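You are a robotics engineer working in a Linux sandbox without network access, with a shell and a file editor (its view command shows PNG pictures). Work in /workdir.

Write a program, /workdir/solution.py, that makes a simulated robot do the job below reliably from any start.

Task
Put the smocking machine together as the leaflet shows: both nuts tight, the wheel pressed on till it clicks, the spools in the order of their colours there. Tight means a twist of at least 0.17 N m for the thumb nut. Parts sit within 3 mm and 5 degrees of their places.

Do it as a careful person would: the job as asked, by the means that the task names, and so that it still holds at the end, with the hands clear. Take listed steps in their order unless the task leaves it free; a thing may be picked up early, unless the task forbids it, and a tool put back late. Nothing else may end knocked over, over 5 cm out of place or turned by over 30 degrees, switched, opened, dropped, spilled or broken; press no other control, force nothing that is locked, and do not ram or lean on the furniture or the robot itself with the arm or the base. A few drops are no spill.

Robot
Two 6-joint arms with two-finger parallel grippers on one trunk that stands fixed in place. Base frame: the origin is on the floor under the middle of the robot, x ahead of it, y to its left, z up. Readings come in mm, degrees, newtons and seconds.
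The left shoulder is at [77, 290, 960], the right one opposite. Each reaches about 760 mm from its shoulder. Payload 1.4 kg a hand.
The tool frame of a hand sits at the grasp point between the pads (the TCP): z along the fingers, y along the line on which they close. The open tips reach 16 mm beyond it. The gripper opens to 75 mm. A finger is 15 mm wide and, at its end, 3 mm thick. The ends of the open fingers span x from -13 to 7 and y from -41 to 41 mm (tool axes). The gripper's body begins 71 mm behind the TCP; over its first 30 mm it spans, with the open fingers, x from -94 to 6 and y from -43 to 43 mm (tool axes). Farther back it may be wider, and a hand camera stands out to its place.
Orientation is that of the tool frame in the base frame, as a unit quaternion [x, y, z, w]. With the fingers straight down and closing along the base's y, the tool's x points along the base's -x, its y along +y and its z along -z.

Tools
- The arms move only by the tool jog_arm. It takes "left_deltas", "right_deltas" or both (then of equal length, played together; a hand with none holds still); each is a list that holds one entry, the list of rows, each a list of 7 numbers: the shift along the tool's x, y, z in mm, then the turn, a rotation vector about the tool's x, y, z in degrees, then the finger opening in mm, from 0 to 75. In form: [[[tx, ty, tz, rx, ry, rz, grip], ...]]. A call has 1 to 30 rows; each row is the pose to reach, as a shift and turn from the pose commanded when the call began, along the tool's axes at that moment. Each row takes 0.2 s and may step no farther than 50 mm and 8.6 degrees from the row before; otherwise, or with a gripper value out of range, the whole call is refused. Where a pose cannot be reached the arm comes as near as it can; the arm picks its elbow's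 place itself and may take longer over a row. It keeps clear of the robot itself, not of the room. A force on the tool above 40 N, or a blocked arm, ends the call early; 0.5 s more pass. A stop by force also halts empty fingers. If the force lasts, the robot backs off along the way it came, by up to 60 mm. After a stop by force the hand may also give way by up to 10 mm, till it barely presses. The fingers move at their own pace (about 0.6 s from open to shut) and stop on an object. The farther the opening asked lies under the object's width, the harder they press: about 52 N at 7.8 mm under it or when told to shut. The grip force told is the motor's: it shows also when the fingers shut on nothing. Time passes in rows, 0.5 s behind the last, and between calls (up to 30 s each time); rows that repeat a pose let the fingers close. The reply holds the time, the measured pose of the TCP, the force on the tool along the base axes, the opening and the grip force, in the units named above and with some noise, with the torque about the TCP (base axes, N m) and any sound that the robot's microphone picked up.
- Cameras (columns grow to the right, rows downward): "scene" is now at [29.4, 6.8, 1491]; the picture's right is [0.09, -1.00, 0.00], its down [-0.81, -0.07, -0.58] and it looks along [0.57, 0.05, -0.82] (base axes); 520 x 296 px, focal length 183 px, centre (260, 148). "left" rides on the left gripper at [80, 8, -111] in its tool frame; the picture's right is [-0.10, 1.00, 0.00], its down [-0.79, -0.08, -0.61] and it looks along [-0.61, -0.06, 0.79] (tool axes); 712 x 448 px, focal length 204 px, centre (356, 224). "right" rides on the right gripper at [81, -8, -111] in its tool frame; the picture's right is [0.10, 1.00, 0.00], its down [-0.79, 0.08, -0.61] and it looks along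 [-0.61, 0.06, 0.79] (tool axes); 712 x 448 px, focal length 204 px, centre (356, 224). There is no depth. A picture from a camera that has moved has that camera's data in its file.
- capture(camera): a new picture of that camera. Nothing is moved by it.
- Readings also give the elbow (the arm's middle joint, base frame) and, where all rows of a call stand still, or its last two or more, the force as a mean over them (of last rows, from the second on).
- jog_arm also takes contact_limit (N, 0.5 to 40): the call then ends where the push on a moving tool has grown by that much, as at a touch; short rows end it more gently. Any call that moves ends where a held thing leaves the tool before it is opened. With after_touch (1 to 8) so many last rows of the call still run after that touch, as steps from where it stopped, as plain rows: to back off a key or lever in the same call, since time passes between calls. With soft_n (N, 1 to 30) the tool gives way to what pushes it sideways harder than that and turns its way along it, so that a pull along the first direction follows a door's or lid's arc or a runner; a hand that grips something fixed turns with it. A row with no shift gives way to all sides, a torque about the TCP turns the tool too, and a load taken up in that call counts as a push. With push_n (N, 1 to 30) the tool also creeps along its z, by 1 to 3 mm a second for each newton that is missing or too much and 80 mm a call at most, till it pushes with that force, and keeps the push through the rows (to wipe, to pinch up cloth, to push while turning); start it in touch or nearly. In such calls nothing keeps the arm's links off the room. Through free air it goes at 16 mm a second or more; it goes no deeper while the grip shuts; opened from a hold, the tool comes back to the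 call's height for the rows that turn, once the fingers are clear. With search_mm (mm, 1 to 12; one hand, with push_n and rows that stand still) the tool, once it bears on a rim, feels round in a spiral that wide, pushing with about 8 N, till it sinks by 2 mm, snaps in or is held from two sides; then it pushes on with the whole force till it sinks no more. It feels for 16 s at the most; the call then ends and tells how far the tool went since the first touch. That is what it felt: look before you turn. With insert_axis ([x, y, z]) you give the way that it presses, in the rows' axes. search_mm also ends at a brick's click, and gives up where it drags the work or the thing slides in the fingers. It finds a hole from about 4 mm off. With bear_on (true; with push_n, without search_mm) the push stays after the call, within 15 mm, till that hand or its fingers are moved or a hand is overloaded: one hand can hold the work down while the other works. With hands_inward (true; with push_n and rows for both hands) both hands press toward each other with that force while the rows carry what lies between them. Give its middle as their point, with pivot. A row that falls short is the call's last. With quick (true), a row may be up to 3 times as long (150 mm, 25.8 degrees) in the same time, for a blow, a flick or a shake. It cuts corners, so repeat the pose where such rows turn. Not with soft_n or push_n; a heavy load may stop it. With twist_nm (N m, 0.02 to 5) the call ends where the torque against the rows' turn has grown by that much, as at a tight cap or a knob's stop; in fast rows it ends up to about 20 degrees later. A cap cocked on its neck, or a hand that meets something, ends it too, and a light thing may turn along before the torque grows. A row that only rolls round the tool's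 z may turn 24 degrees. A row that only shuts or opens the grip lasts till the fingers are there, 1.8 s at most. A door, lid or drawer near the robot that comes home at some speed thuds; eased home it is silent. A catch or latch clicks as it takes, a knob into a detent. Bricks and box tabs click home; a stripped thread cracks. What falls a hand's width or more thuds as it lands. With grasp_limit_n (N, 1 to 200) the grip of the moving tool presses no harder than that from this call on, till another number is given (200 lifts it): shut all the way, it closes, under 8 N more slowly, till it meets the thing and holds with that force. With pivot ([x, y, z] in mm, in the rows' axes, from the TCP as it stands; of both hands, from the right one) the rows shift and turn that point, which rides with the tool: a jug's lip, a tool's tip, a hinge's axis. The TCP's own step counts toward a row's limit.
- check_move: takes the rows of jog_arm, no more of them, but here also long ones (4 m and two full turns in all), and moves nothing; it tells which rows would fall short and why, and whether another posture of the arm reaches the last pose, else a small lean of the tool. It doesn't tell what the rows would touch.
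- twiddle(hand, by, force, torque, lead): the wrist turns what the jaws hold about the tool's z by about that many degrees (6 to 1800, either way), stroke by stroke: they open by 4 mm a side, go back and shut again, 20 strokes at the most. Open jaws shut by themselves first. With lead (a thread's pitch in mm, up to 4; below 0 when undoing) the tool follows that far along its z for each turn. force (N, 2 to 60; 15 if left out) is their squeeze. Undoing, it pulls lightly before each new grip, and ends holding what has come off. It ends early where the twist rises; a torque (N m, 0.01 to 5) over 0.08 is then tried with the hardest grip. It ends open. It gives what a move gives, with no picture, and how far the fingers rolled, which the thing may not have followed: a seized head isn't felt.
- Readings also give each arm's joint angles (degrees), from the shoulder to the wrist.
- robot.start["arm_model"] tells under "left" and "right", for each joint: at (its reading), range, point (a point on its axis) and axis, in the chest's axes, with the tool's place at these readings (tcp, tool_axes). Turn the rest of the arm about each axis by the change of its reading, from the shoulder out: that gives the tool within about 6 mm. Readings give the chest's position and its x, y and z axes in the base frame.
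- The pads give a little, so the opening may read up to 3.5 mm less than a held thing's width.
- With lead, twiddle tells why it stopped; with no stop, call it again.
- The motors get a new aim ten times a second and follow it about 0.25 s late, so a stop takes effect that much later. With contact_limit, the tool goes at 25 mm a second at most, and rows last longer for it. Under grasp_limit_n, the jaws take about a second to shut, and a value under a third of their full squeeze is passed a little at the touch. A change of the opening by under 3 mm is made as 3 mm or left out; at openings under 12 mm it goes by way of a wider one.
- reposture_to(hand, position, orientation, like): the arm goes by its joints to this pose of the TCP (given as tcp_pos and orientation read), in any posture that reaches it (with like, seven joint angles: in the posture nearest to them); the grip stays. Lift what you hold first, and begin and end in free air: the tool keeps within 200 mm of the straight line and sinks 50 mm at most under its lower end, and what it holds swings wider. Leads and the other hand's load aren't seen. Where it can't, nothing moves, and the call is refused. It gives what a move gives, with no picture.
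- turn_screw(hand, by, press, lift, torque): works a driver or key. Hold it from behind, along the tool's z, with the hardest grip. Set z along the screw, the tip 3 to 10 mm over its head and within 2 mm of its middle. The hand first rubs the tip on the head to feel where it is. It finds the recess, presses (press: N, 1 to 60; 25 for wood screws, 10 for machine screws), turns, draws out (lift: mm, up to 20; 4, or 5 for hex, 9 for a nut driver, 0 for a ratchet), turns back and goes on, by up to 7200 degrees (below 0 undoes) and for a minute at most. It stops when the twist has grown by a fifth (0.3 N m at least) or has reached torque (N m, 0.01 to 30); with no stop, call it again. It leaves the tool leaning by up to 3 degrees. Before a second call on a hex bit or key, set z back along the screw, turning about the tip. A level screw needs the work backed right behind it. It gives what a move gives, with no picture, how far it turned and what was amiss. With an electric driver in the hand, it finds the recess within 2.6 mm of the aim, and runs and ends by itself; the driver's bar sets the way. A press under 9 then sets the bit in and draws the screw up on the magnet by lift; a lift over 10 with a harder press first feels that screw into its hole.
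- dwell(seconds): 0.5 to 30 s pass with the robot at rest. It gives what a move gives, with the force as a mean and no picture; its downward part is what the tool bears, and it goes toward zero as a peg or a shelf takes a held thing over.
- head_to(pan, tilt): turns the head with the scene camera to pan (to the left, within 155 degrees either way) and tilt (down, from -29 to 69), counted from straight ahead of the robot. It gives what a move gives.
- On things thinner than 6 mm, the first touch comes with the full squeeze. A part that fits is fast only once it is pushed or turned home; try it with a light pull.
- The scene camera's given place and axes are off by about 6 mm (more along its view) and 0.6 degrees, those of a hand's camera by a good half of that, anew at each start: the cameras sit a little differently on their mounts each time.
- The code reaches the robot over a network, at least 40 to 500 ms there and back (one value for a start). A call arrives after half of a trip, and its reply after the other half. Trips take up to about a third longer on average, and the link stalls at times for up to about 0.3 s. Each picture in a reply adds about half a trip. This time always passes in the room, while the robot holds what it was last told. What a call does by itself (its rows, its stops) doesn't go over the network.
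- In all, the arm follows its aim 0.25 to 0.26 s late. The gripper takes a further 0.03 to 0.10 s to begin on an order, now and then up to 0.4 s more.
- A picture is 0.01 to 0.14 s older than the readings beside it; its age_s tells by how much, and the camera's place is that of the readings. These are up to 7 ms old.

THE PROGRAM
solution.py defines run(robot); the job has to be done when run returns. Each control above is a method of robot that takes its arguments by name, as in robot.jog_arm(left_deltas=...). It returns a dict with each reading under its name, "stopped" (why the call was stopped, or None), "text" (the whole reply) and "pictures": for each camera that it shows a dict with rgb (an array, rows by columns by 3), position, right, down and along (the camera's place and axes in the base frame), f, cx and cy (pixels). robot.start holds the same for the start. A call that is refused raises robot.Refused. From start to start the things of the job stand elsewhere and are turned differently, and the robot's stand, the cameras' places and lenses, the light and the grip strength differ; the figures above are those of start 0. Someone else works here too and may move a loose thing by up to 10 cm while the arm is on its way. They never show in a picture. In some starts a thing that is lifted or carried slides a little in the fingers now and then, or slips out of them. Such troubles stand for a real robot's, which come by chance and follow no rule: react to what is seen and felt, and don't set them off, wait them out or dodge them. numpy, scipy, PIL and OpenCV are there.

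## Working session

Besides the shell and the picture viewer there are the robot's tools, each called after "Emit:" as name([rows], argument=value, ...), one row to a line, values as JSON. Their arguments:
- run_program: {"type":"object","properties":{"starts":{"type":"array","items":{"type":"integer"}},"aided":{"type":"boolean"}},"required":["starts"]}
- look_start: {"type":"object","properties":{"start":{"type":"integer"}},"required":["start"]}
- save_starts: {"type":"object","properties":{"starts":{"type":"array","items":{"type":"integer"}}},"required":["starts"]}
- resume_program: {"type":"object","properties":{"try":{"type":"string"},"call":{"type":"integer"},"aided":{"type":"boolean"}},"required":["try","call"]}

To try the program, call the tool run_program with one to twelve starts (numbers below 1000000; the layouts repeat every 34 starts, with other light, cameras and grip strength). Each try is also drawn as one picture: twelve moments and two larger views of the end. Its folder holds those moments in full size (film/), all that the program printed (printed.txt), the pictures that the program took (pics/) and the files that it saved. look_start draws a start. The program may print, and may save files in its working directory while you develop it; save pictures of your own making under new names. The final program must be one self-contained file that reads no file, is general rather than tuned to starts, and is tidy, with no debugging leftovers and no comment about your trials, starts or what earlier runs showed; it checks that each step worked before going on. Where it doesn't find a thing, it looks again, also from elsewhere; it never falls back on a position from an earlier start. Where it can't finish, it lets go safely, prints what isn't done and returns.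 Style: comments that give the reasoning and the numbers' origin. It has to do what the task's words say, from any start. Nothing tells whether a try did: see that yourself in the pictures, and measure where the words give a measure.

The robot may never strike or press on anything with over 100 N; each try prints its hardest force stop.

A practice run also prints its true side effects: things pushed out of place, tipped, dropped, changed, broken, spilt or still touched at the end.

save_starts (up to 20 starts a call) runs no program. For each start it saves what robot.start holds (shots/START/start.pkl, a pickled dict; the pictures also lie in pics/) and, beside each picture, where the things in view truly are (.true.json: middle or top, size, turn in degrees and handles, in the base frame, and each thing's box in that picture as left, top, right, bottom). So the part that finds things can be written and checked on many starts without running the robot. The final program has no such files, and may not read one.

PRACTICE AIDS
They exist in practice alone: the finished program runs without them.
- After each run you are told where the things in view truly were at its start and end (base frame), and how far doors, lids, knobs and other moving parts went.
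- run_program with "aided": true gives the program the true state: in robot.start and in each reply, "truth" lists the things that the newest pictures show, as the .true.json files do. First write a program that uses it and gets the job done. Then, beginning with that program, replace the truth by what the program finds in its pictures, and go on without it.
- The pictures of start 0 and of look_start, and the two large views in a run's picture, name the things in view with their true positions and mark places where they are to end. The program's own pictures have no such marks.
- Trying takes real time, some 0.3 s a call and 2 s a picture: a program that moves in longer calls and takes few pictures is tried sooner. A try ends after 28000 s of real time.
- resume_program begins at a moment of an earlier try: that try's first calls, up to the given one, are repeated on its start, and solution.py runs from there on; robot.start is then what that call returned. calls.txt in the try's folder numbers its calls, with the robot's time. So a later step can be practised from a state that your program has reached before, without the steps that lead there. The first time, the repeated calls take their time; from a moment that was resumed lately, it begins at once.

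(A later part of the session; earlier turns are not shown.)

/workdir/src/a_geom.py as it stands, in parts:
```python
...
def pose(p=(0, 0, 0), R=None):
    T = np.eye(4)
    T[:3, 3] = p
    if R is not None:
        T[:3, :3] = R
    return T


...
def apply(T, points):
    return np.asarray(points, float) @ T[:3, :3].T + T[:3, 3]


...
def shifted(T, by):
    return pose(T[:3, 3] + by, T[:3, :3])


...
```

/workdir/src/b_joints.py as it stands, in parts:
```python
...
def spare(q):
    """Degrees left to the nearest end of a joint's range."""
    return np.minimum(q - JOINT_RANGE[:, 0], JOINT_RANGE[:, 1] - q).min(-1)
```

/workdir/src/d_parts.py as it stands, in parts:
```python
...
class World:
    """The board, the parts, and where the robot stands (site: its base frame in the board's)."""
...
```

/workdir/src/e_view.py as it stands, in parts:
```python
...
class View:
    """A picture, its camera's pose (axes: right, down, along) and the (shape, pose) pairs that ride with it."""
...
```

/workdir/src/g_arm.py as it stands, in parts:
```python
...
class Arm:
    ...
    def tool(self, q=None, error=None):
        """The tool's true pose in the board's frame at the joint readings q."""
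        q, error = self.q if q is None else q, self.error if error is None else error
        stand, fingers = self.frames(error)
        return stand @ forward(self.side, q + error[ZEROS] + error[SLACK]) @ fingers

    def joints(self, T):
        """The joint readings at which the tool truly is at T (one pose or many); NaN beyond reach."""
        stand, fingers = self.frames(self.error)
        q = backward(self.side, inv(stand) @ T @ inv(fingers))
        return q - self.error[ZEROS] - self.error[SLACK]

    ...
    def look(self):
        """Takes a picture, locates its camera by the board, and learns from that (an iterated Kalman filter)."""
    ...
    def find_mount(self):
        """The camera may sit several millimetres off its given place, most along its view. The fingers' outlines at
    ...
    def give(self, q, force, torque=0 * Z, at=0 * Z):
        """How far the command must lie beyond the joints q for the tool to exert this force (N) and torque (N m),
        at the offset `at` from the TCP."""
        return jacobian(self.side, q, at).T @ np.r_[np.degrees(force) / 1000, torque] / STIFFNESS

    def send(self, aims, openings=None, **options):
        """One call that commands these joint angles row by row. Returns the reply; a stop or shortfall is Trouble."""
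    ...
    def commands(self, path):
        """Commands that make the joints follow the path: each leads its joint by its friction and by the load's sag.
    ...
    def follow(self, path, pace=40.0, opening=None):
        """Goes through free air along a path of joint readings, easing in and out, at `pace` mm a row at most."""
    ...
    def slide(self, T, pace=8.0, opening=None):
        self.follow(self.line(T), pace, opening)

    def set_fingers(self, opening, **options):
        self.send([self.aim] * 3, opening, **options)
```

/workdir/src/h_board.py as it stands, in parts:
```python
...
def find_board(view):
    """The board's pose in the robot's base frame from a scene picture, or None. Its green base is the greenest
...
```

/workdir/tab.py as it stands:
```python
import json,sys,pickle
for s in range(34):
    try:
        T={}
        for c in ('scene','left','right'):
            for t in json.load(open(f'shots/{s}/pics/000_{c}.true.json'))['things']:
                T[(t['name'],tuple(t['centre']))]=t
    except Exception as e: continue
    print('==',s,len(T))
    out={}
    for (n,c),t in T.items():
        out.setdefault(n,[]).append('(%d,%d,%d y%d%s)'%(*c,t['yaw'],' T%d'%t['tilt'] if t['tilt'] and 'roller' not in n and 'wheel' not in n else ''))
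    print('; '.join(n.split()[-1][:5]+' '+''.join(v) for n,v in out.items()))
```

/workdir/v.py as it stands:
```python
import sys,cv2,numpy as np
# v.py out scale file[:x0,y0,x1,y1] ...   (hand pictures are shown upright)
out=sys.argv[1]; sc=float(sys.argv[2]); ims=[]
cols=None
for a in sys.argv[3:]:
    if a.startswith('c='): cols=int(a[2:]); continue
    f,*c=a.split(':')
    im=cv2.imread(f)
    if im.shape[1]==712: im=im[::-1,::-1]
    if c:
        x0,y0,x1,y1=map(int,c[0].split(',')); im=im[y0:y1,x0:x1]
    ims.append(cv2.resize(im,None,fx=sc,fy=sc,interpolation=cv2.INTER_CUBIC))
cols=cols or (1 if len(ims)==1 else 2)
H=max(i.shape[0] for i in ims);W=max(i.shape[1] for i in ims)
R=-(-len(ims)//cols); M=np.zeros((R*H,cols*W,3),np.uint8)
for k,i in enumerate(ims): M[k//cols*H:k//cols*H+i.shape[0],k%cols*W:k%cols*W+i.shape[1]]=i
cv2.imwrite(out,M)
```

View /workdir/start0/pics/000_scene.png

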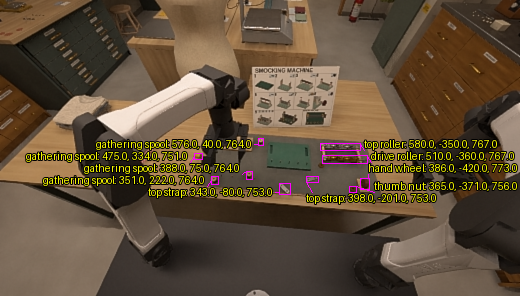

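```bash
cd /workdir && ls runs runs/*/ | head -80; python tab.py; cat dev/models.py | head -30; cat shots/2/pics/000_scene.true.json | head -c 1500
```

```text
runs:
002_start1
004_start0
005_start0
006_start5
007_start7
008_start41

runs/002_start1/:
pics

runs/004_start0/:
calls.txt
film
film.png
log.pkl
pics
printed.txt
solution.py

runs/005_start0/:
calls.txt
film
film.png
log.pkl
pics
printed.txt
solution.py

runs/006_start5/:
calls.txt
film
film.png
log.pkl
pics
printed.txt
solution.py

runs/007_start7/:
calls.txt
film
film.png
log.pkl
pics
printed.txt
solution.py

runs/008_start41/:
calls.txt
film
film.png
log.pkl
pics
printed.txt
solution.py
== 0 16
cheek (560,185,793 y-90)(560,115,793 y-90); block (504,254,756 y25)(422,226,756 y157); strap (343,-80,753 y135)(398,-201,753 y-159); rolle (510,-360,767 y180); rolle (580,-350,767 y180); spool (388,75,764 y-25)(475,334,751 y-8 T90)(576,40,764 y97)(351,222,764 y149)(561,240,764 y-17); nut (469,-250,756 y-95)(365,-371,756 y-153); wheel (386,-420,773 y180)
== 1 16
cheek (510,285,793 y-90)(510,215,793 y-90); block (435,275,756 y103)(330,470,747 y126); strap (298,40,753 y103)(353,-104,753 y147); rolle (460,-260,767 y180); rolle (530,-250,767 y180); spool (330,200,764 y-90)(400,427,755 y174)(444,171,764 y173)(458,391,764 y-108)(308,292,764 y-147); nut (347,-198,756 y102)(262,-271,751 y63 T45); wheel (336,-320,773 y180)
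== 2 16
cheek (610,285,793 y-90)(610,215,793 y-90); block (545,328,756 y47)(448,389,756 y112); strap (376,326,753 y-58)(631,131,753 y110); rolle (560,-260,767 y180); rolle (630,-250,767 y180); spool (475,135,764 y88)(472,248,764 y-20)(558,129,764 y-116)(533,376,764 y95)(491,362,764 y-61); nut (447,-118,756 y-69)(390,-392,756 y-175); wheel (436,-320,773 y180)
== 3 16
cheek (560,235,793 y-90)(560,165,793 y-90); block (483,358,752 y-178 T35)(358,384,747 y-150); strap (342,-46,753 y104)(465,86,753 y-54); rolle (510,-310,767 y180); rolle (580,-300,767 y180); spool (404,-143,764 y65)(501,223,764 y179)(528,101,764 y-129)(436,252,764 y-113)(379,266,764 y8); nut (447,-247,756 y12)(344,-176,756 y-150); wheel (386,-370,773 y180)
== 4 16
cheek (560,185,793 y-90)(560,115,793 y-90); block (357,290,756 y-54)(365,247,756 y163); strap (330,158,753 y-13)(451,41,753 y-73); rolle (510,-360,767 y180); rolle (580,-350,767 y180); spool (377,36,764 y-20)(490,331,751 y-1 T90)(587,64,764 y154)(489,202,764 y-89)(380,150,764 y-90); nut (401,-237,756 y-176)(625,-343,756 y66); wheel (386,-420,773 y180)
== 5 16
cheek (460,285,793 y-90)(460,215,793 y-90); block (391,482,747 y-169)(382,428,747 y-91); strap (228,280,753 y115)(392,151,753 y19); rolle (410,-260,767 y180); rolle (480,-250,767 y180); spool (487,130,764 y111)(324,288,764 y104)(334,142,764 y-57)(357,350,764 y-79)(443,357,764 y107); nut (357,-157,756 y102)(221,-21,756 y-161); wheel (286,-320,773 y180)
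== 6 16
cheek (510,235,793 y-90)(510,165,793 y-90); block (515,372,747 y74)(486,320,756 y2); strap (311,-11,753 y151)(410,110,753 y-90); rolle (460,-310,767 y180); rolle (530,-300,767 y180); spool (330,150,764 y-90)(362,303,764 y-113)(475,108,764 y123)(376,378,751 y-175 T90)(364,406,755 y-111); nut (355,-114,756 y168)(292,-71,756 y113); wheel (336,-370,773 y180)
== 7 16
cheek (510,185,793 y-90)(510,115,793 y-90); block (389,179,756 y-164)(510,270,756 y30); strap (255,134,744 y-17)(373,61,753 y-20); rolle (460,-360,767 y180); rolle (530,-350,767 y180); spool (510,34,764 y101)(384,280,764 y41)(330,50,764 y-90)(306,203,764 y-90)(410,222,764 y-76); nut (360,-255,756 y-135)(313,-181,756 y-173); wheel (336,-420,773 y180)
== 8 16
cheek (510,335,793 y-90)(510,265,793 y-90); block (439,366,756 y2)(366,342,756 y149); strap (299,105,753 y-146)(350,-8,753 y-76); rolle (460,-210,767 y180); rolle (530,-200,767 y180); spool (521,185,764 y-35)(450,418,764 y-69)(330,200,764 y-90)(304,336,764 y-63)(389,443,764 y-116); nut (358,-92,756 y-81)(262,-296,751 y117 T45); wheel (336,-270,773 y180)
== 9 16
cheek (510,285,793 y-90)(510,215,793 y-90); block (494,389,756 y-121)(376,450,747 y-41); strap (248,354,744 y180)(437,198,753 y-25); rolle (460,-260,767 y180); rolle (530,-250,767 y180); spool (334,174,764 y83)(445,274,764 y145)(539,128,764 y-87)(402,350,764 y-64)(307,303,764 y141); nut (321,-58,756 y-61)(300,-230,756 y-94); wheel (336,-320,773 y180)
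== 10 16
cheek (460,235,793 y-90)(460,165,793 y-90); block (441,360,751 y-80 T35)(386,208,756 y76); strap (191,-7,744 y-10)(371,-210,753 y169); rolle (410,-310,767 y180); rolle (480,-300,767 y180); spool (404,118,764 y-129)(375,377,755 y92)(285,-108,764 y-7)(270,345,764 y-2)(324,431,755 y-43); nut (318,-253,756 y5)(234,-115,756 y36); wheel (287,-370,773 y180)
== 11 16
cheek (510,285,793 y-90)(510,215,793 y-90); block (422,475,747 y132)(369,295,756 y151); strap (295,-33,753 y97)(466,143,753 y-13); rolle (460,-260,767 y180); rolle (530,-250,767 y180); spool (447,207,764 y149)(347,421,751 y-2 T90)(376,208,764 y2)(411,366,764 y-41)(310,271,764 y77); nut (332,-72,756 y18)(277,-140,756 y-29); wheel (336,-320,773 y180)
== 12 16
cheek (560,235,793 y-90)(560,165,793 y-90); block (525,390,747 y-2)(563,286,756 y-16); strap (303,124,747 y171 T90)(442,132,753 y88); rolle (510,-310,767 y180); rolle (580,-300,767 y180); spool (475,91,764 y132)(491,321,764 y50)(582,107,764 y19)(406,446,755 y-17)(497,274,764 y-173); nut (398,-180,756 y28)(638,-309,756 y57); wheel (386,-370,773 y180)
== 13 16
cheek (510,235,793 y-90)(510,165,793 y-90); block (500,333,756 y-40)(403,361,747 y-94); strap (258,313,751 y-103 T14)(399,139,753 y31); rolle (460,-310,767 y180); rolle (530,-300,767 y180); spool (437,87,764 y-164)(399,223,764 y128)(503,99,764 y104)(427,287,764 y110)(441,346,764 y42); nut (417,-238,756 y110)(319,-150,756 y129); wheel (337,-370,773 y180)
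== 14 16
cheek (560,235,793 y-90)(560,165,793 y-90); block (438,384,747 y-137)(486,292,756 y-76); strap (348,-113,753 y-99)(564,95,753 y-20); rolle (510,-310,767 y180); rolle (580,-300,767 y180); spool (419,145,764 y140)(422,338,764 y-126)(466,155,764 y-156)(414,254,764 y93)(519,405,755 y150); nut (448,-187,756 y-159)(343,1,756 y171); wheel (387,-370,773 y180)
== 15 16
cheek (560,235,793 y-90)(560,165,793 y-90); block (540,345,756 y33)(373,286,756 y-125); strap (351,-56,753 y-28)(430,136,753 y86); rolle (510,-310,767 y180); rolle (580,-300,767 y180); spool (532,78,764 y101)(567,284,764 y108)(458,89,764 y-128)(493,365,755 y-123)(453,285,764 y27); nut (446,-195,756 y-66)(670,-280,747 y-128 T180); wheel (386,-370,773 y180)
== 16 16
cheek (460,285,793 y-90)(460,215,793 y-90); block (426,355,756 y123)(301,251,756 y156); strap (240,327,753 y38)(360,160,753 y-90); rolle (410,-260,767 y180); rolle (480,-250,767 y180); spool (280,200,764 y-90)(398,477,755 y59)(280,150,764 y-90)(337,481,755 y-145)(364,326,764 y-93); nut (331,-168,756 y-169)(360,-369,756 y31); wheel (286,-320,773 y180)
== 17 16
cheek (460,335,793 y-90)(460,265,793 y-90); block (318,442,756 y-176)(326,342,756 y100); strap (527,403,753 y56)(361,248,753 y-135); rolle (410,-210,767 y180); rolle (480,-200,767 y180); spool (445,214,764 y23)(453,421,764 y100)(390,194,764 y175)(392,507,755 y-110)(253,416,764 y167); nut (337,-151,756 y-50)(197,154,747 y-53); wheel (286,-270,773 y180)
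== 18 16
cheek (510,185,793 y-90)(510,115,793 y-90); block (501,243,756 y-100)(460,309,751 y-36 T34); strap (286,30,753 y-139)(430,108,753 y-45); rolle (460,-360,767 y180); rolle (530,-350,767 y180); spool (347,48,764 y85)(379,229,764 y103)(489,60,764 y-69)(370,182,764 y115)(412,283,764 y57); nut (351,-211,756 y96)(323,-513,752 y-4 T90); wheel (336,-420,773 y180)
== 19 16
cheek (510,135,793 y-90)(510,65,793 y-90); block (376,164,756 y-6)(433,214,756 y-114); strap (288,162,753 y-37)(446,16,753 y-15); rolle (460,-410,767 y180); rolle (530,-400,767 y180); spool (515,-7,764 y110)(354,248,764 y-139)(344,-230,764 y25)(478,186,764 y-164)(434,132,764 y146); nut (344,-290,756 y151)(345,-563,752 y-1 T90); wheel (336,-470,773 y180)
== 20 16
cheek (610,285,793 y-90)(610,215,793 y-90); block (431,393,756 y-137)(547,334,756 y-104); strap (417,-70,753 y20)(544,206,753 y121); rolle (560,-260,767 y180); rolle (630,-250,767 y180); spool (455,163,764 y145)(535,397,764 y120)(602,133,764 y81)(438,328,764 y143)(550,268,764 y140); nut (472,-135,756 y-62)(477,-233,756 y-172); wheel (437,-320,773 y180)
== 21 16
cheek (610,135,793 y-90)(610,65,793 y-90); block (472,200,756 y50)(401,216,756 y18); strap (351,100,747 y11 T90)(525,-12,753 y-6); rolle (560,-410,767 y180); rolle (630,-400,767 y180); spool (620,14,764 y96)(553,292,755 y32)(430,0,764 y-90)(580,210,764 y-110)(542,341,755 y-122); nut (506,-359,756 y-169)(512,-563,752 y-177 T90); wheel (436,-470,773 y180)
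== 22 16
cheek (510,285,793 y-90)(510,215,793 y-90); block (322,391,756 y163)(406,465,747 y-120); strap (315,126,753 y-3)(330,-77,753 y-8); rolle (460,-260,767 y180); rolle (530,-250,767 y180); spool (330,200,764 y-90)(515,383,764 y-25)(456,150,764 y117)(419,391,764 y15)(518,333,764 y66); nut (381,-189,756 y58)(289,-61,756 y-172); wheel (336,-320,773 y180)
== 23 16
cheek (610,285,793 y-90)(610,215,793 y-90); block (548,353,756 y64)(473,288,756 y-110); strap (375,387,753 y105)(504,173,753 y-91); rolle (560,-260,767 y180); rolle (630,-250,767 y180); spool (587,146,764 y-40)(492,331,764 y128)(449,162,764 y21)(458,424,751 y179 T90)(505,422,751 y0 T90); nut (506,-194,756 y151)(407,-381,756 y-20); wheel (436,-320,773 y180)
== 24 16
cheek (560,335,793 y-90)(560,265,793 y-90); block (436,545,747 y152)(413,344,756 y139); strap (483,197,753 y36); rolle (510,-210,767 y180); rolle (580,-200,767 y180); spool (578,193,764 y133)(430,430,764 y140)(409,244,764 y104)(522,530,755 y-123)(530,437,764 y-179); nut (377,-64,756 y127)(324,-243,756 y119); wheel (386,-270,773 y180); board (480,50,753 y-90)
== 25 16
cheek (610,285,793 y-90)(610,215,793 y-90); block (423,326,756 y167)(523,463,747 y-160); strap (660,331,753 y-2)(586,161,753 y58); rolle (560,-260,767 y180); rolle (630,-250,767 y180); spool (430,200,764 y-90)(485,392,764 y-93)(488,170,764 y174)(444,475,755 y-41)(466,273,764 y52); nut (424,-121,756 y12)(701,-313,752 y-94 T90); wheel (436,-320,773 y180)
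== 26 16
cheek (460,285,793 y-90)(460,215,793 y-90); block (408,413,751 y153 T34)(409,472,747 y-162); strap (203,230,747 y-177 T90)(483,131,753 y-108); rolle (410,-260,767 y180); rolle (480,-250,767 y180); spool (296,156,764 y-36)(262,399,764 y-145)(360,178,764 y-134)(316,251,764 y-6)(325,385,764 y27); nut (276,-93,756 y94)(257,-9,756 y-159); wheel (286,-320,773 y180)
== 27 16
cheek (560,235,793 y-90)(560,165,793 y-90); block (570,288,756 y-125)(437,220,756 y-157); strap (333,140,753 y151)(511,99,753 y65); rolle (510,-310,767 y180); rolle (580,-300,767 y180); spool (429,151,764 y-3)(483,210,764 y12)(380,100,764 y-90)(439,298,764 y156)(392,374,755 y75); nut (409,-132,756 y85)(438,-280,756 y111); wheel (386,-370,773 y180)
== 28 16
cheek (560,185,793 y-90)(560,115,793 y-90); block (388,253,756 y-51)(394,297,756 y-133); strap (523,47,753 y180); rolle (510,-360,767 y180); rolle (580,-350,767 y180); spool (380,100,764 y-90)(547,233,764 y138)(380,50,764 y-90)(567,329,755 y-5)(484,156,764 y-48); nut (413,-181,756 y106)(297,-88,747 y111); wheel (386,-420,773 y180); board (480,-100,753 y-90)
== 29 16
cheek (460,235,793 y-90)(460,165,793 y-90); block (314,243,756 y-53)(398,301,756 y10); strap (522,285,753 y134)(485,94,753 y168); rolle (410,-310,767 y180); rolle (480,-300,767 y180); spool (397,126,764 y-43)(257,302,764 y0)(307,113,764 y15)(268,389,755 y2)(350,283,764 y-178); nut (289,-249,756 y-136)(266,-40,756 y-105); wheel (286,-370,773 y180)
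== 30 16
cheek (510,285,793 y-90)(510,215,793 y-90); block (467,366,756 y-66)(505,383,756 y-89); strap (254,-19,747 y-11 T90)(480,143,753 y41); rolle (460,-260,767 y180); rolle (530,-250,767 y180); spool (330,200,764 y-90)(327,398,764 y144)(402,150,764 y-91)(386,294,764 y-78)(404,432,755 y151); nut (323,-189,756 y99)(257,44,747 y-33); wheel (337,-320,773 y180)
== 31 16
cheek (460,235,793 y-90)(460,165,793 y-90); block (254,343,756 y24)(391,435,747 y-63); strap (249,-75,753 y-88)(460,98,753 y-42); rolle (410,-310,767 y180); rolle (480,-300,767 y180); spool (328,129,764 y94)(406,372,751 y-178 T90)(368,151,764 y-68)(309,318,764 y-139)(402,226,764 y5); nut (284,-246,756 y0)(230,-268,756 y-72); wheel (286,-370,773 y180)
== 32 16
cheek (610,285,793 y-90)(610,215,793 y-90); block (616,339,756 y53)(475,373,756 y139); strap (382,415,750 y154 T13)(572,146,753 y-69); rolle (560,-260,767 y180); rolle (630,-250,767 y180); spool (443,208,764 y-40)(464,480,755 y39)(460,139,764 y-180)(586,418,755 y176)(552,295,764 y-39); nut (514,-208,756 y-29)(497,-374,756 y-81); wheel (437,-320,773 y180)
== 33 16
cheek (510,135,793 y-90)(510,65,793 y-90); block (340,309,747 y151)(513,184,756 y157); strap (292,-241,753 y-101)(379,46,753 y17); rolle (460,-410,767 y180); rolle (530,-400,767 y180); spool (514,-2,764 y85)(366,224,764 y-146)(407,-286,764 y-168)(425,318,755 y-18)(307,98,764 y-3); nut (331,-353,756 y-96)(303,-530,756 y29); wheel (336,-470,773 y180)
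from ba import *
from types import SimpleNamespace as NS
P=dict(zb=763.,bx=70.,by=100.,sy=84.,sw=6.5,sx=25.,sl=25.5,px=-48.,pp=40.,pr=2.25,pz=787.,mx0=-184.,mx1=124.,my=394.,zm=749.,
 rx0=10.,rx1=90.,ry0=180.,ry1=320.,rz=757.,cl=25.,cw=6.,ct=815.,cs=6.5,cb=775.,stx=16.,str=3.,stz=836.,dwx=-16.,dwr=3.,dwz=822.,
 ky=82.,kw=5.,kx0=-12.,kx1=82.,kz=767.,fl=72.,fr=12.5,jr=5.,jl=94.,er=3.5,el=113.,rlz=767.,
 wx0=-154.,wx1=-94.,wy0=-340.,wy1=-300.,wz=756.,wr=22.,ww=8.,wcz=773.,wcx=-124.,gr=2.,gz=759.,
 bl=11.,bw=9.5,bi=6.5,bc=6.,bh=14.,bct=13.,tl=25.,tw=7.5,th=9.,hx=16.,hr=3.5,sr=12.,sh=30.,sb=3.5,sf=2.,sc=10.5,nr=12.,nh=14.,nd=8.,nc=8.,nb=3.)
P.update(zb=765,zm=750,sy=85,sw=6.2,sx=25,sl=25.2,px=-47,pr=2.1,mx0=-185,mx1=125,my=395,rz=761,ct=817.5,cs=6.3,cb=778.5,stx=16.5,str=2.8,dwx=-16.5,dwr=2.8,dwz=825,ky=83,kw=5.5,kx0=-13.5,kx1=83.5,kz=767,fl=73,fr=12.7,jr=5.9,jd=98,wx0=-155,wx1=-95,wz=759,gr=2.1,gz=761.5,bi=7,hx=16.5,hr=3.1,sb=3,sf=1.5,sc=11,nb=2.9,nc=7,nd=8.4,bct=14)
def fixed(p):
    s=Rec(2.5)
    s.box((-p.bx,-p.by,p.zm),(p.bx,p.by,p.zb))
    for k in (1,-1): s.rectangle(p.sx-p.sl,p.sx+p.sl,k*p.sy-p.sw,k*p.sy+p.sw,p.zb)
    s.rectangle(p.mx0,p.mx1,-p.my,p.my,p.zm)
    s.box((p.rx0,p.ry0,p.zm),(p.rx1,p.ry1,p.rz))
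    for k in (1,-1): s.box((p.kx0,-250+k*p.ky-p.kw,p.zm),(p.kx1,-250+k*p.ky+p.kw,p.kz))
    s.box((p.wx0,p.wy0,p.zm),(p.wx1,p.wy1,p.wz))
    s.pitch=1
    for k in range(-2,3):
        s.rod((p.px,k*p.pp,0),Z,p.pr,p.zb,p.pz,(False,True)); s.rod((-130,200+50*k,0),Z,p.gr,p.zm,p.gz,(False,True))
    return s
def cheek(p):
    s=Rec(); ct,cb=p.ct-751,p.cb-751
    s.prism([(-p.cl,0),(p.cl,0),(p.cl,ct),(p.cs,ct),(p.cs,cb),(-p.cs,cb),(-p.cs,ct),(-p.cl,ct)],-p.cw,p.cw)
    s.box((-p.cl,-p.cw,0),(-p.cs,p.cw,ct),False); s.box((p.cs,-p.cw,0),(p.cl,p.cw,ct),False); s.box((-p.cl,-p.cw,0),(p.cl,p.cw,cb),False)
    s.rod((p.stx,0,0),Z,p.str,ct,p.stz-751); s.rod((p.dwx,0,0),Z,p.dwr,ct,p.dwz-751)
    return s
def roller(p,drive):
    s=Rec(1.5); s.rod((0,0,0),Y,p.fr,-p.fl,p.fl); s.rod((0,0,0),Y,p.jr,p.fl,p.jl,(False,True)); s.rod((0,0,0),Y,p.jr,-(p.jd if drive else p.jl),-p.fl,(True,False))
    if drive: s.rod((0,0,0),Y,p.er,-p.el,-p.jd,(True,False))
    return s
{"time_s": 0.0, "things": [{"name": "slotted cheek", "centre": [610.0, 285.0, 793.0], "size": [12.0, 50.0, 85.0], "yaw": -90.0, "tilt": 0, "foot_top_z": [751.0, 836.0], "box": [220, 104, 227, 121]}, {"name": "bearing block", "centre": [545.0, 328.0, 756.0], "size": [19.0, 22.0, 14.0], "yaw": 47.0, "tilt": 0, "foot_top_z": [749.0, 763.0]}, {"name": "top strap", "centre": [376.0, 326.0, 753.0], "size": [15.0, 50.0, 9.0], "yaw": -58.0, "tilt": 0, "foot_top_z": [749.0, 758.0], "box": [200, 151, 206, 162]}, {"name": "slotted cheek", "centre": [610.0, 215.0, 793.0], "size": [12.0, 50.0, 85.0], "yaw": -90.0, "tilt": 0, "foot_top_z": [751.0, 836.0], "box": [235, 105, 240, 123]}, {"name": "bearing block", "centre": [448.0, 389.0, 756.0], "size": [19.0, 22.0, 14.0], "yaw": 112.0, "tilt": 0, "foot_top_z": [749.0, 763.0]}, {"name": "top strap",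 "centre": [631.0, 131.0, 753.0], "size": [15.0, 50.0, 9.0], "yaw": 110.0, "tilt": 0, "foot_top_z": [749.0, 758.0]}, {"name": "drive roller", "centre": [560.0, -260.0, 767.0], "size": [25.0, 25.0, 207.0], "yaw": 180.0, "tilt": 90, "foot_top_z": [754.0, 780.0], "box": [312, 134, 358, 143]}, {"name": "top roller", "centre": [630.0, -250.0, 767.0], "size": [25.0, 25.0, 188.0], "yaw": 180.0, "tilt": 90, "foot_top_z": [754.0, 780.0], "box": [312, 122, 352, 131]}, {"name": "gathering spool", "centre": [475.0, 135.0, 764.0], "size": [24.0, 23.0, 30.0], "yaw": 88.0, "tilt": 0, "foot_top_z": [749.0, 779.0], "box": [246, 139, 251, 147]}, {"name": "gathering 
```

```bash
cd /workdir && ls runs/006_start5/pics runs/007_start7/pics runs/008_start41/pics | head -150 | tr '\n' ' '; cat runs/006_start5/calls.txt | head -30; cat explib.py
```

```text
runs/006_start5/pics: 000_left.json 000_left.png 000_right.json 000_right.png 000_scene.json 000_scene.png 003_left.json 003_left.png 007_right.json 007_right.png 008_scene.json 008_scene.png 011_right.json 011_right.png 015_right.json 015_right.png 019_right.json 019_right.png 023_right.json 023_right.png 027_right.json 027_right.png 030_right.json 030_right.png 034_right.json 034_right.png 038_right.json 038_right.png 042_right.json 042_right.png 045_right.json 045_right.png 049_right.json 049_right.png 053_right.json 053_right.png 057_right.json 057_right.png 060_right.json 060_right.png 064_right.json 064_right.png 068_right.json 068_right.png 071_right.json 071_right.png 077_left.json 077_left.png 081_left.json 081_left.png 085_left.json 085_left.png 089_left.json 089_left.png 092_left.json 092_left.png 096_left.json 096_left.png 100_left.json 100_left.png 103_left.json 103_left.png 107_left.json 107_left.png 110_left.json 110_left.png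  runs/007_start7/pics: 000_left.json 000_left.png 000_right.json 000_right.png 000_scene.json 000_scene.png 011_left.json 011_left.png 015_left.json 015_left.png 018_left.json 018_left.png 022_left.json 022_left.png 026_left.json 026_left.png 029_right.json 029_right.png 033_right.json 033_right.png 037_right.json 037_right.png 040_right.json 040_right.png 044_right.json 044_right.png 050_right.json 050_right.png 059_right.json 059_right.png 071_right.json 071_right.png 081_right.json 081_right.png 094_right.json 094_right.png 104_right.json 104_right.png 116_right.json 116_right.png 121_right.json 121_right.png 126_right.json 126_right.png 131_right.json 131_right.png 135_right.json 135_right.png 140_right.json 140_right.png 145_right.json 145_right.png 148_right.json 148_right.png 151_right.json 151_right.png 155_right.json 155_right.png 158_right.json 158_right.png 162_right.json 162_right.png 165_right.json 165_right.png 169_right.json 169_right.png 172_right.json 172_right.png 173_right.json 173_right.png 174_right.json 174_right.png 178_left.json 178_left.png 179_right.json 179_right.png 185_left.json 185_left.png 188_left.json 188_left.png 191_left.json 1 1.9 s jog_arm
2 3.4 s dwell
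3 3.8 s capture
4 7.1 s jog_arm
5 8.5 s dwell
6 8.9 s capture
7 9.6 s capture
8 12.9 s jog_arm
9 14.3 s dwell
10 14.7 s capture
11 16.6 s jog_arm
12 18.0 s dwell
13 18.4 s capture
14 21.6 s jog_arm
15 23.0 s dwell
16 23.4 s capture
17 27.2 s jog_arm
18 28.6 s dwell
19 29.0 s capture
20 30.9 s jog_arm
21 32.4 s dwell
22 32.8 s capture
23 34.9 s jog_arm
24 36.3 s dwell
25 36.7 s capture
26 40.4 s jog_arm
27 41.9 s dwell
28 42.3 s capture
29 44.4 s jog_arm
30 45.8 s dwell
import numpy as np, pickle, time
from scipy.spatial.transform import Rotation as Rot
DOWN=np.diag([-1.,1,-1])
def rz(d): return Rot.from_euler('z',d,degrees=True).as_matrix()
def ry(d): return Rot.from_euler('y',d,degrees=True).as_matrix()
def rx(d): return Rot.from_euler('x',d,degrees=True).as_matrix()
class X:
    def __init__(s,robot):
        s.r=robot; s.last=robot.start; s.grip={'left':75.,'right':75.}; s.log=[]
        s.cmd={h:s.pose(h) for h in ('left','right')}
    def pose(s,h):
        return np.array(s.last[h+'_tcp_pos'],float),Rot.from_quat(s.last[h+'_orientation']).as_matrix()
    def take(s,r,tag=''):
        s.last={**s.last,**r}
        s.log.append((tag,r))
        return r
    def go(s,h,p,R,grip=None,step=45,astep=8,**kw):
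        p=np.array(p,float)
        if grip is not None: s.grip[h]=grip
        while True:
            p0,R0=s.cmd[h]
            d=R0.T@(p-p0); w=Rot.from_matrix(R0.T@R).as_rotvec(degrees=True)
            n=int(max(1,np.ceil(np.linalg.norm(d)/step),np.ceil(np.linalg.norm(w)/astep)))
            m=min(n,28)
            rows=[[*(d*k/n),*(w*k/n),s.grip[h]] for k in range(1,m+1)]
            rows=[[float(v) for v in r] for r in rows]
            rows+= [rows[-1]]*2
            r=s.take(s.r.jog_arm(**{h+'_deltas':[rows]},**kw),'jog')
            s.cmd[h]=(p0+R0@d*m/n,R0@Rot.from_rotvec(w*m/n,degrees=True).as_matrix())
            if r['stopped']: print('STOP',r['stopped']); s.cmd[h]=s.pose(h); return r
            if m==n: break
        q,Q=s.pose(h)
        print(h,'cmd',p.round(1),'err',(q-p).round(1),Rot.from_matrix(Q@R.T).as_rotvec(degrees=True).round(2),'F',r[h+'_force'],'J',r[h+'_joint angles'],'pics',list(r.get('pictures',{})))
        return r
    def cap(s,c):
        return s.take(s.r.capture(camera=c),'cap')
    def camgo(s,h,cam,at,yaw=None,**kw):
        # camera at cam looking at 'at'
        cam=np.array(cam,float); v=np.array(at,float)-cam
        az=np.degrees(np.arctan2(v[1],v[0])) if yaw is None else yaw
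        el=np.degrees(np.arctan2(-v[2],np.hypot(v[0],v[1])))
        R=rz(az)@ry(el-kw.pop('el0',62))@DOWN
        return s.go(h,cam-R@np.array([80,0,-111.]),R,**kw)
    def save(s):
        pickle.dump(s.log,open('log.pkl','wb'))
SGN={'left':1.,'right':-1.}
LIM=np.array([[-148,173],[-88,118],[2,175],[-88,88],[2,178],[-118,118.]])
def fk(h,q):
    s=SGN[h]
    A=rz(-s*q[0]); B=A@ry(q[1]); C=B@ry(q[2]-90); D=C@ry(q[3]-90); E=D@rx(s*(q[4]-90)); F=E@rz(s*q[5])
    W=np.array([60,300*s,960])+A@[20,0,0]+B@[0,0,264]+C@[245,0,60]+D@[0,0,-74]
    return W+F@[-44,0,-166.3],F@DOWN
def ik(h,p,R):
    s=SGN[h]; F=R@DOWN
    W=np.array(p,float)-F@[-44,0,-166.3]-[60,300*s,960]
    a=np.degrees(np.arctan2(W[1],W[0])); G=rz(-a)@F
    pit,x6,z7=Rot.from_matrix(G).as_euler('YXZ',degrees=True)
    v=np.array([np.hypot(W[0],W[1])-20,0,W[2]])-ry(pit)@[0,0,-74]
    d=np.hypot(v[0],v[2]); L1,L2=264,np.hypot(245,60)
    c=(d*d-L1*L1-L2*L2)/(2*L1*L2)
    if abs(c)>1: return None
    e=np.arccos(c)
    q2=np.degrees(np.arctan2(v[0],v[2])-np.arctan2(L2*np.sin(e),L1+L2*np.cos(e)))
    q3=np.degrees(e)+np.degrees(np.arctan2(60,245))
    return np.array([-s*a,q2,q3,pit-q2-q3+180,90+s*x6,s*z7])
def margin(h,p,R):
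    q=ik(h,p,R)
    if q is None: return -99
    return min((q-LIM[:,0]).min(),(LIM[:,1]-q).min(),q[2]-25)
def shot(x,h,p,az,t,roll=0,cap=True):
    R=rz(az)@ry(-t)@rz(roll)@DOWN
    m=margin(h,p,R)
    if m<0: print('unreachable',p,az,t,m); return
    x.go(h,p,R); x.take(x.r.dwell(seconds=0.5),'dwell')
    if cap: x.cap(h)
```

```bash
cd /workdir && python v.py /tmp/a.png 1 runs/006_start5/pics/{011_right,023_right,034_right,057_right,081_left,096_left}.png c=2
```

```text
(no output)
```

View /tmp/a.png

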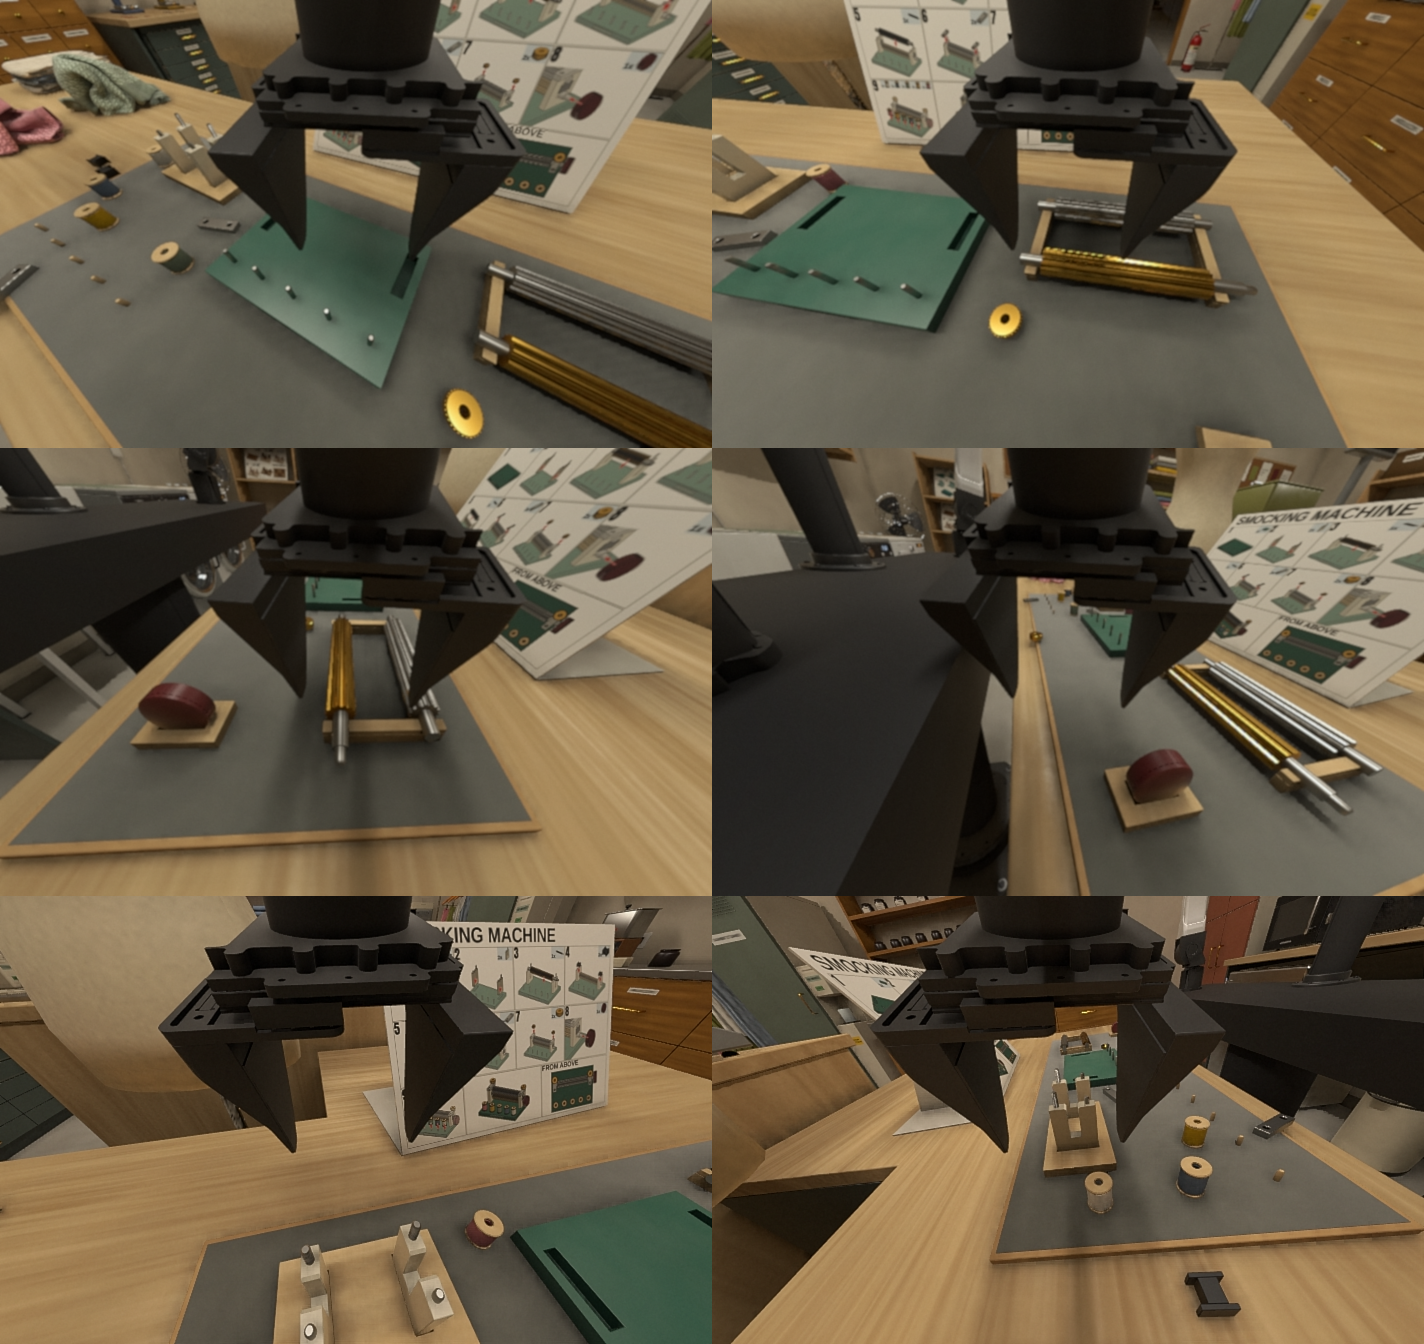

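```bash
cd /workdir && cat > dev/harness.py <<'EOF'
import sys,pickle,time,traceback,os
import numpy as np
class Rec:
    """wraps robot: counts calls, records them"""
    def __init__(s,robot,n0=0):
        s._r=robot; s.start=robot.start; s.Refused=robot.Refused; s.n=n0; s.log=[]; s.truth=robot.start.get('truth'); s.notes=[]; s.last=dict(robot.start)
    def __getattr__(s,name):
        if name.startswith('_'): raise AttributeError(name)
        f=getattr(s._r,name)
        def call(**k):
            s.n+=1
            try: r=f(**k)
            except s.Refused as e:
                s.log.append((s.n,name,k,{'refused':str(e)})); raise
            q=dict(r)
            if q.get('pictures'): q['pictures']={c:{a:b for a,b in p.items() if a!='rgb'} for c,p in q['pictures'].items()}
            s.log.append((s.n,name,k,q)); s.last.update(r)
            if r.get('truth'): s.truth=r['truth']
            return r
        return call
    def __getstate__(s): return {'n':s.n}
    def save(s):
        pickle.dump((s.log,s.notes),open('log.pkl','wb'))
EOF
cat > solution.py <<'EOF'
import sys; sys.path[:0]=['/workdir/src','/workdir/dev']
from h_board import *
from harness import Rec
np.set_printoptions(precision=2,suppress=True,linewidth=170)
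def P(p,az,t): return pose(p,rot(Z,az)@rot(Y,-t)@DOWN)
def go(a,T,pace=40):
    q=a.joints(T); assert spare(q)>0,q
    a.follow([a.q+(q-a.q)*k/20 for k in range(1,21)],pace)
def run(robot):
    r=Rec(robot)
    try: main(r)
    finally: r.save()
def main(r):
    arms=[Arm(r,h) for h in ('left','right')]
    for a in arms:
        go(a,P((330,400*a.side,950),0,0))
    v=View(r.capture(camera='scene')['pictures']['scene'])
    B=find_board(v); w=World(inv(B))
    for a in arms:
        a.site,a.world=w.site,w
    for a in arms:
        s=a.side
        go(a,P((-110,170*s,880),-25*s,5))
        a.find_mount(); a.set_fingers(75.)
        a.look(); print(a.error)
        for T in (P((-60,60*s,860),-20*s,10),P((-20,100*s,840),-50*s,20),P((-30,160*s,860),20*s,0),P((0,40*s,830),-30*s,30),P((25,85*s,820),0,15)):
            if spare(a.joints(T))<0: print('skip'); continue
            go(a,T); print('after go',gap(a.tool(),T))
            a.look(); print('  seen',gap(a.tool(),T))
            for k in range(2):
                a.slide(T); print('  slid',gap(a.tool(),T))
                a.look(); print('  seen',gap(a.tool(),T))
        print(a.error)
        # small steps
        rng=np.random.default_rng(0)
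        for k in range(8):
            T2=shifted(T,rng.normal(size=3)*(1.5 if k<4 else .5)); a.slide(T2); print('small',gap(a.tool(),T2))
        T=P((10,20*s,790),-20*s,15)
        go(a,shifted(T,Z*30)); a.set_fingers(0.); a.slide(T); a.look(); a.slide(T)
        tipz=lambda: apply(a.tool(),[[7.5,0,16],[-4,0,16]])[:,2].min()
        a.slide(shifted(T,Z*(BASE+1-tipz()))); a.look()
        q0=a.q.copy(); T0=a.tool(); print('tip',tipz(),a.force,a.moment)
        base=a.commands([a.joints(shifted(T0,-Z*1.5))])[0][0]
        for F in (0,2,5,10,15,20,10,5,0):
            aim=base+a.give(q0,-Z*F,at=T0[:3,:3]@[2,0,16])
            rep=a.send([a.aim+(aim-a.aim)*k/3 for k in (1,2,3,3,3,3)])
            print('F',F,'lag',a.aim-a.q,'dq',a.q-q0,'f',a.force,'m',a.moment,'gap',gap(a.tool(),T0),'tip %.2f'%tipz())
            if F in (5,20):
                e,c=a.error.copy(),a.covariance.copy(); a.look(); a.error,a.covariance=e,c
        a.slide(shifted(T,Z*80)); a.set_fingers(75.)
        go(a,w.site@P((330,400*s,950),0,0))
EOF
```

```text
(no output)
```

Emit:
run_program(starts=[7], aided=true)

```text
start 7: the program crashed; ended at 56 s after 36 calls; force stops 0; side effects: none; picture: runs/009_start7/film.png
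truly, at the start (base frame, mm): slotted cheek middle [510.0, 185.0, 793.0], turned -90.0 degrees; bearing block middle [389.0, 179.0, 756.0], turned -164.0 degrees; top strap middle [255.0, 134.0, 744.0], turned -17.0 degrees; slotted cheek middle [510.0, 115.0, 793.0], turned -90.0 degrees; bearing block middle [510.0, 270.0, 756.0], turned 30.0 degrees; top strap middle [373.0, 61.0, 753.0], turned -20.0 degrees; drive roller middle [460.0, -360.0, 767.0], turned 180.0 degrees; top roller middle [530.0, -350.0, 767.0], turned 180.0 degrees; gathering spool middle [510.0, 34.0, 764.0], turned 101.0 degrees; gathering spool middle [384.0, 280.0, 764.0], turned 41.0 degrees; gathering spool middle [330.0, 50.0, 764.0], turned -90.0 degrees; gathering spool middle [306.0, 203.0, 764.0], turned -90.0 degrees; gathering spool middle [410.0, 222.0, 764.0], turned -76.0 degrees; thumb nut middle [360.0, -255.0, 756.0], turned -135.0 degrees; thumb nut middle [313.0, -181.0, 756.0], turned -173.0 degrees; hand wheel middle [336.0, -420.0, 773.0], turned 180.0 degrees
truly, at the end (base frame, mm): slotted cheek middle [510.0, 185.0, 793.0], turned -90.0 degrees; bearing block middle [389.0, 179.0, 756.0], turned -164.0 degrees; top strap middle [255.0, 134.0, 744.0], turned -17.0 degrees; slotted cheek middle [510.0, 115.0, 793.0], turned -90.0 degrees; bearing block middle [510.0, 270.0, 756.0], turned 30.0 degrees; top strap middle [373.0, 61.0, 753.0], turned -20.0 degrees; drive roller middle [460.0, -360.0, 767.0], turned 180.0 degrees; top roller middle [530.0, -350.0, 767.0], turned 180.0 degrees; gathering spool middle [510.0, 34.0, 764.0], turned 101.0 degrees; gathering spool middle [384.0, 280.0, 764.0], turned 41.0 degrees; gathering spool middle [330.0,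 50.0, 764.0], turned -90.0 degrees; gathering spool middle [306.0, 203.0, 764.0], turned -90.0 degrees; gathering spool middle [410.0, 222.0, 764.0], turned -76.0 degrees; thumb nut middle [360.0, -255.0, 756.0], turned -135.0 degrees; thumb nut middle [313.0, -181.0, 756.0], turned -173.0 degrees; hand wheel middle [336.0, -420.0, 773.0], turned 180.0 degrees
0.01  0.18]
  slid [-0.26 -0.97 -1.14 -0.1  -0.07  0.17]
look left 0.77 2485 [ 0.4  -0.33 -1.13  0.04 -0.1   0.  ]
  seen [ 0.25 -1.18 -2.05 -0.07 -0.17  0.17]
after go [-2.41 -0.87  0.82  0.14  0.55  0.12]
look left 0.84 2020 [ 0.12 -0.7   0.35  0.1  -0.16 -0.46]
  seen [-2.8  -1.98  1.22  0.24  0.4  -0.31]
  slid [ 1.01 -0.81 -0.68 -0.02 -0.37 -0.13]
look left 0.83 1995 [-0.86 -0.15 -0.21  0.03  0.08  0.1 ]
  seen [ 0.3  -0.8  -1.02  0.02 -0.27 -0.05]
  slid [ 1.45  0.27  2.12 -0.   -0.18  0.04]
look left 0.84 2013 [-0.06 -0.22  0.3   0.09 -0.11 -0.02]
  seen [ 1.52  0.16  2.37  0.07 -0.27  0.02]
after go [ 1.82  0.89  2.   -0.21 -0.56  0.18]
look left 0.82 2686 [-1.07 -0.19 -0.17  0.13 -0.16 -0.04]
  seen [ 1.11  0.9   2.1  -0.08 -0.7   0.14]
  slid [-0.68 -0.36 -0.09 -0.13  0.11 -0.1 ]
look left 0.82 2678 [ 0.54  0.55 -0.41 -0.12 -0.28  0.06]
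  seen [ 0.44 -0.05 -0.11 -0.23 -0.13 -0.06]
  slid [-0.21 -0.28  0.01  0.03  0.21 -0.01]
look left 0.83 2682 [ 0.23  0.49  0.1  -0.09 -0.02  0.07]
  seen [ 0.08  0.05  0.12 -0.04  0.2   0.04]
after go [-0.63  0.11 -1.93 -0.05  0.5   0.19]
look left 0.73 2411 [ 0.83  0.07 -0.76 -0.03 -0.11 -0.11]
  seen [ 0.15 -0.04 -2.37 -0.07  0.4   0.09]
  slid [ 0.43 -1.08 -0.42 -0.09 -0.28 -0.27]
look left 0.73 2413 [-0.3   0.25  0.    0.03  0.07  0.07]
  seen [ 0.17 -0.71 -0.6  -0.05 -0.2  -0.21]
  slid [ 2.73 -1.48  2.95 -0.3  -0.62 -0.02]
look left 0.73 2401 [-0.81 -0.54 -0.13  0.03  0.03 -0.19]
  seen [ 1.72 -2.32  2.74 -0.28 -0.57 -0.19]
skip
[  0.14   0.8   -0.02  -3.49   0.83  -3.04 -26.36   0.57   0.65   0.69  -1.08  -0.43  -0.28  -0.05   0.12   0.07  -0.11   0.03   0.06   0.07   0.03   0.05  -0.11   0.02]
Traceback (most recent call last):
  File "solution.py", line 11, in run
    try: main(r)
         ~~~~^^^
  File "solution.py", line 37, in main
    T2=shifted(T,rng.normal(size=3)*(1.5 if k<4 else .5)); a.slide(T2); print('small',gap(a.tool(),T2))
                                                           ~~~~~~~^^^^
  File "/workdir/src/g_arm.py", line 186, in slide
    self.follow(self.line(T), pace, opening)
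                ~~~~~~~~~^^^
  File "/workdir/src/g_arm.py", line 182, in line
    raise Trouble("the %s arm does not reach there" % self.name)
g_arm.Trouble: the left arm does not reach there
```

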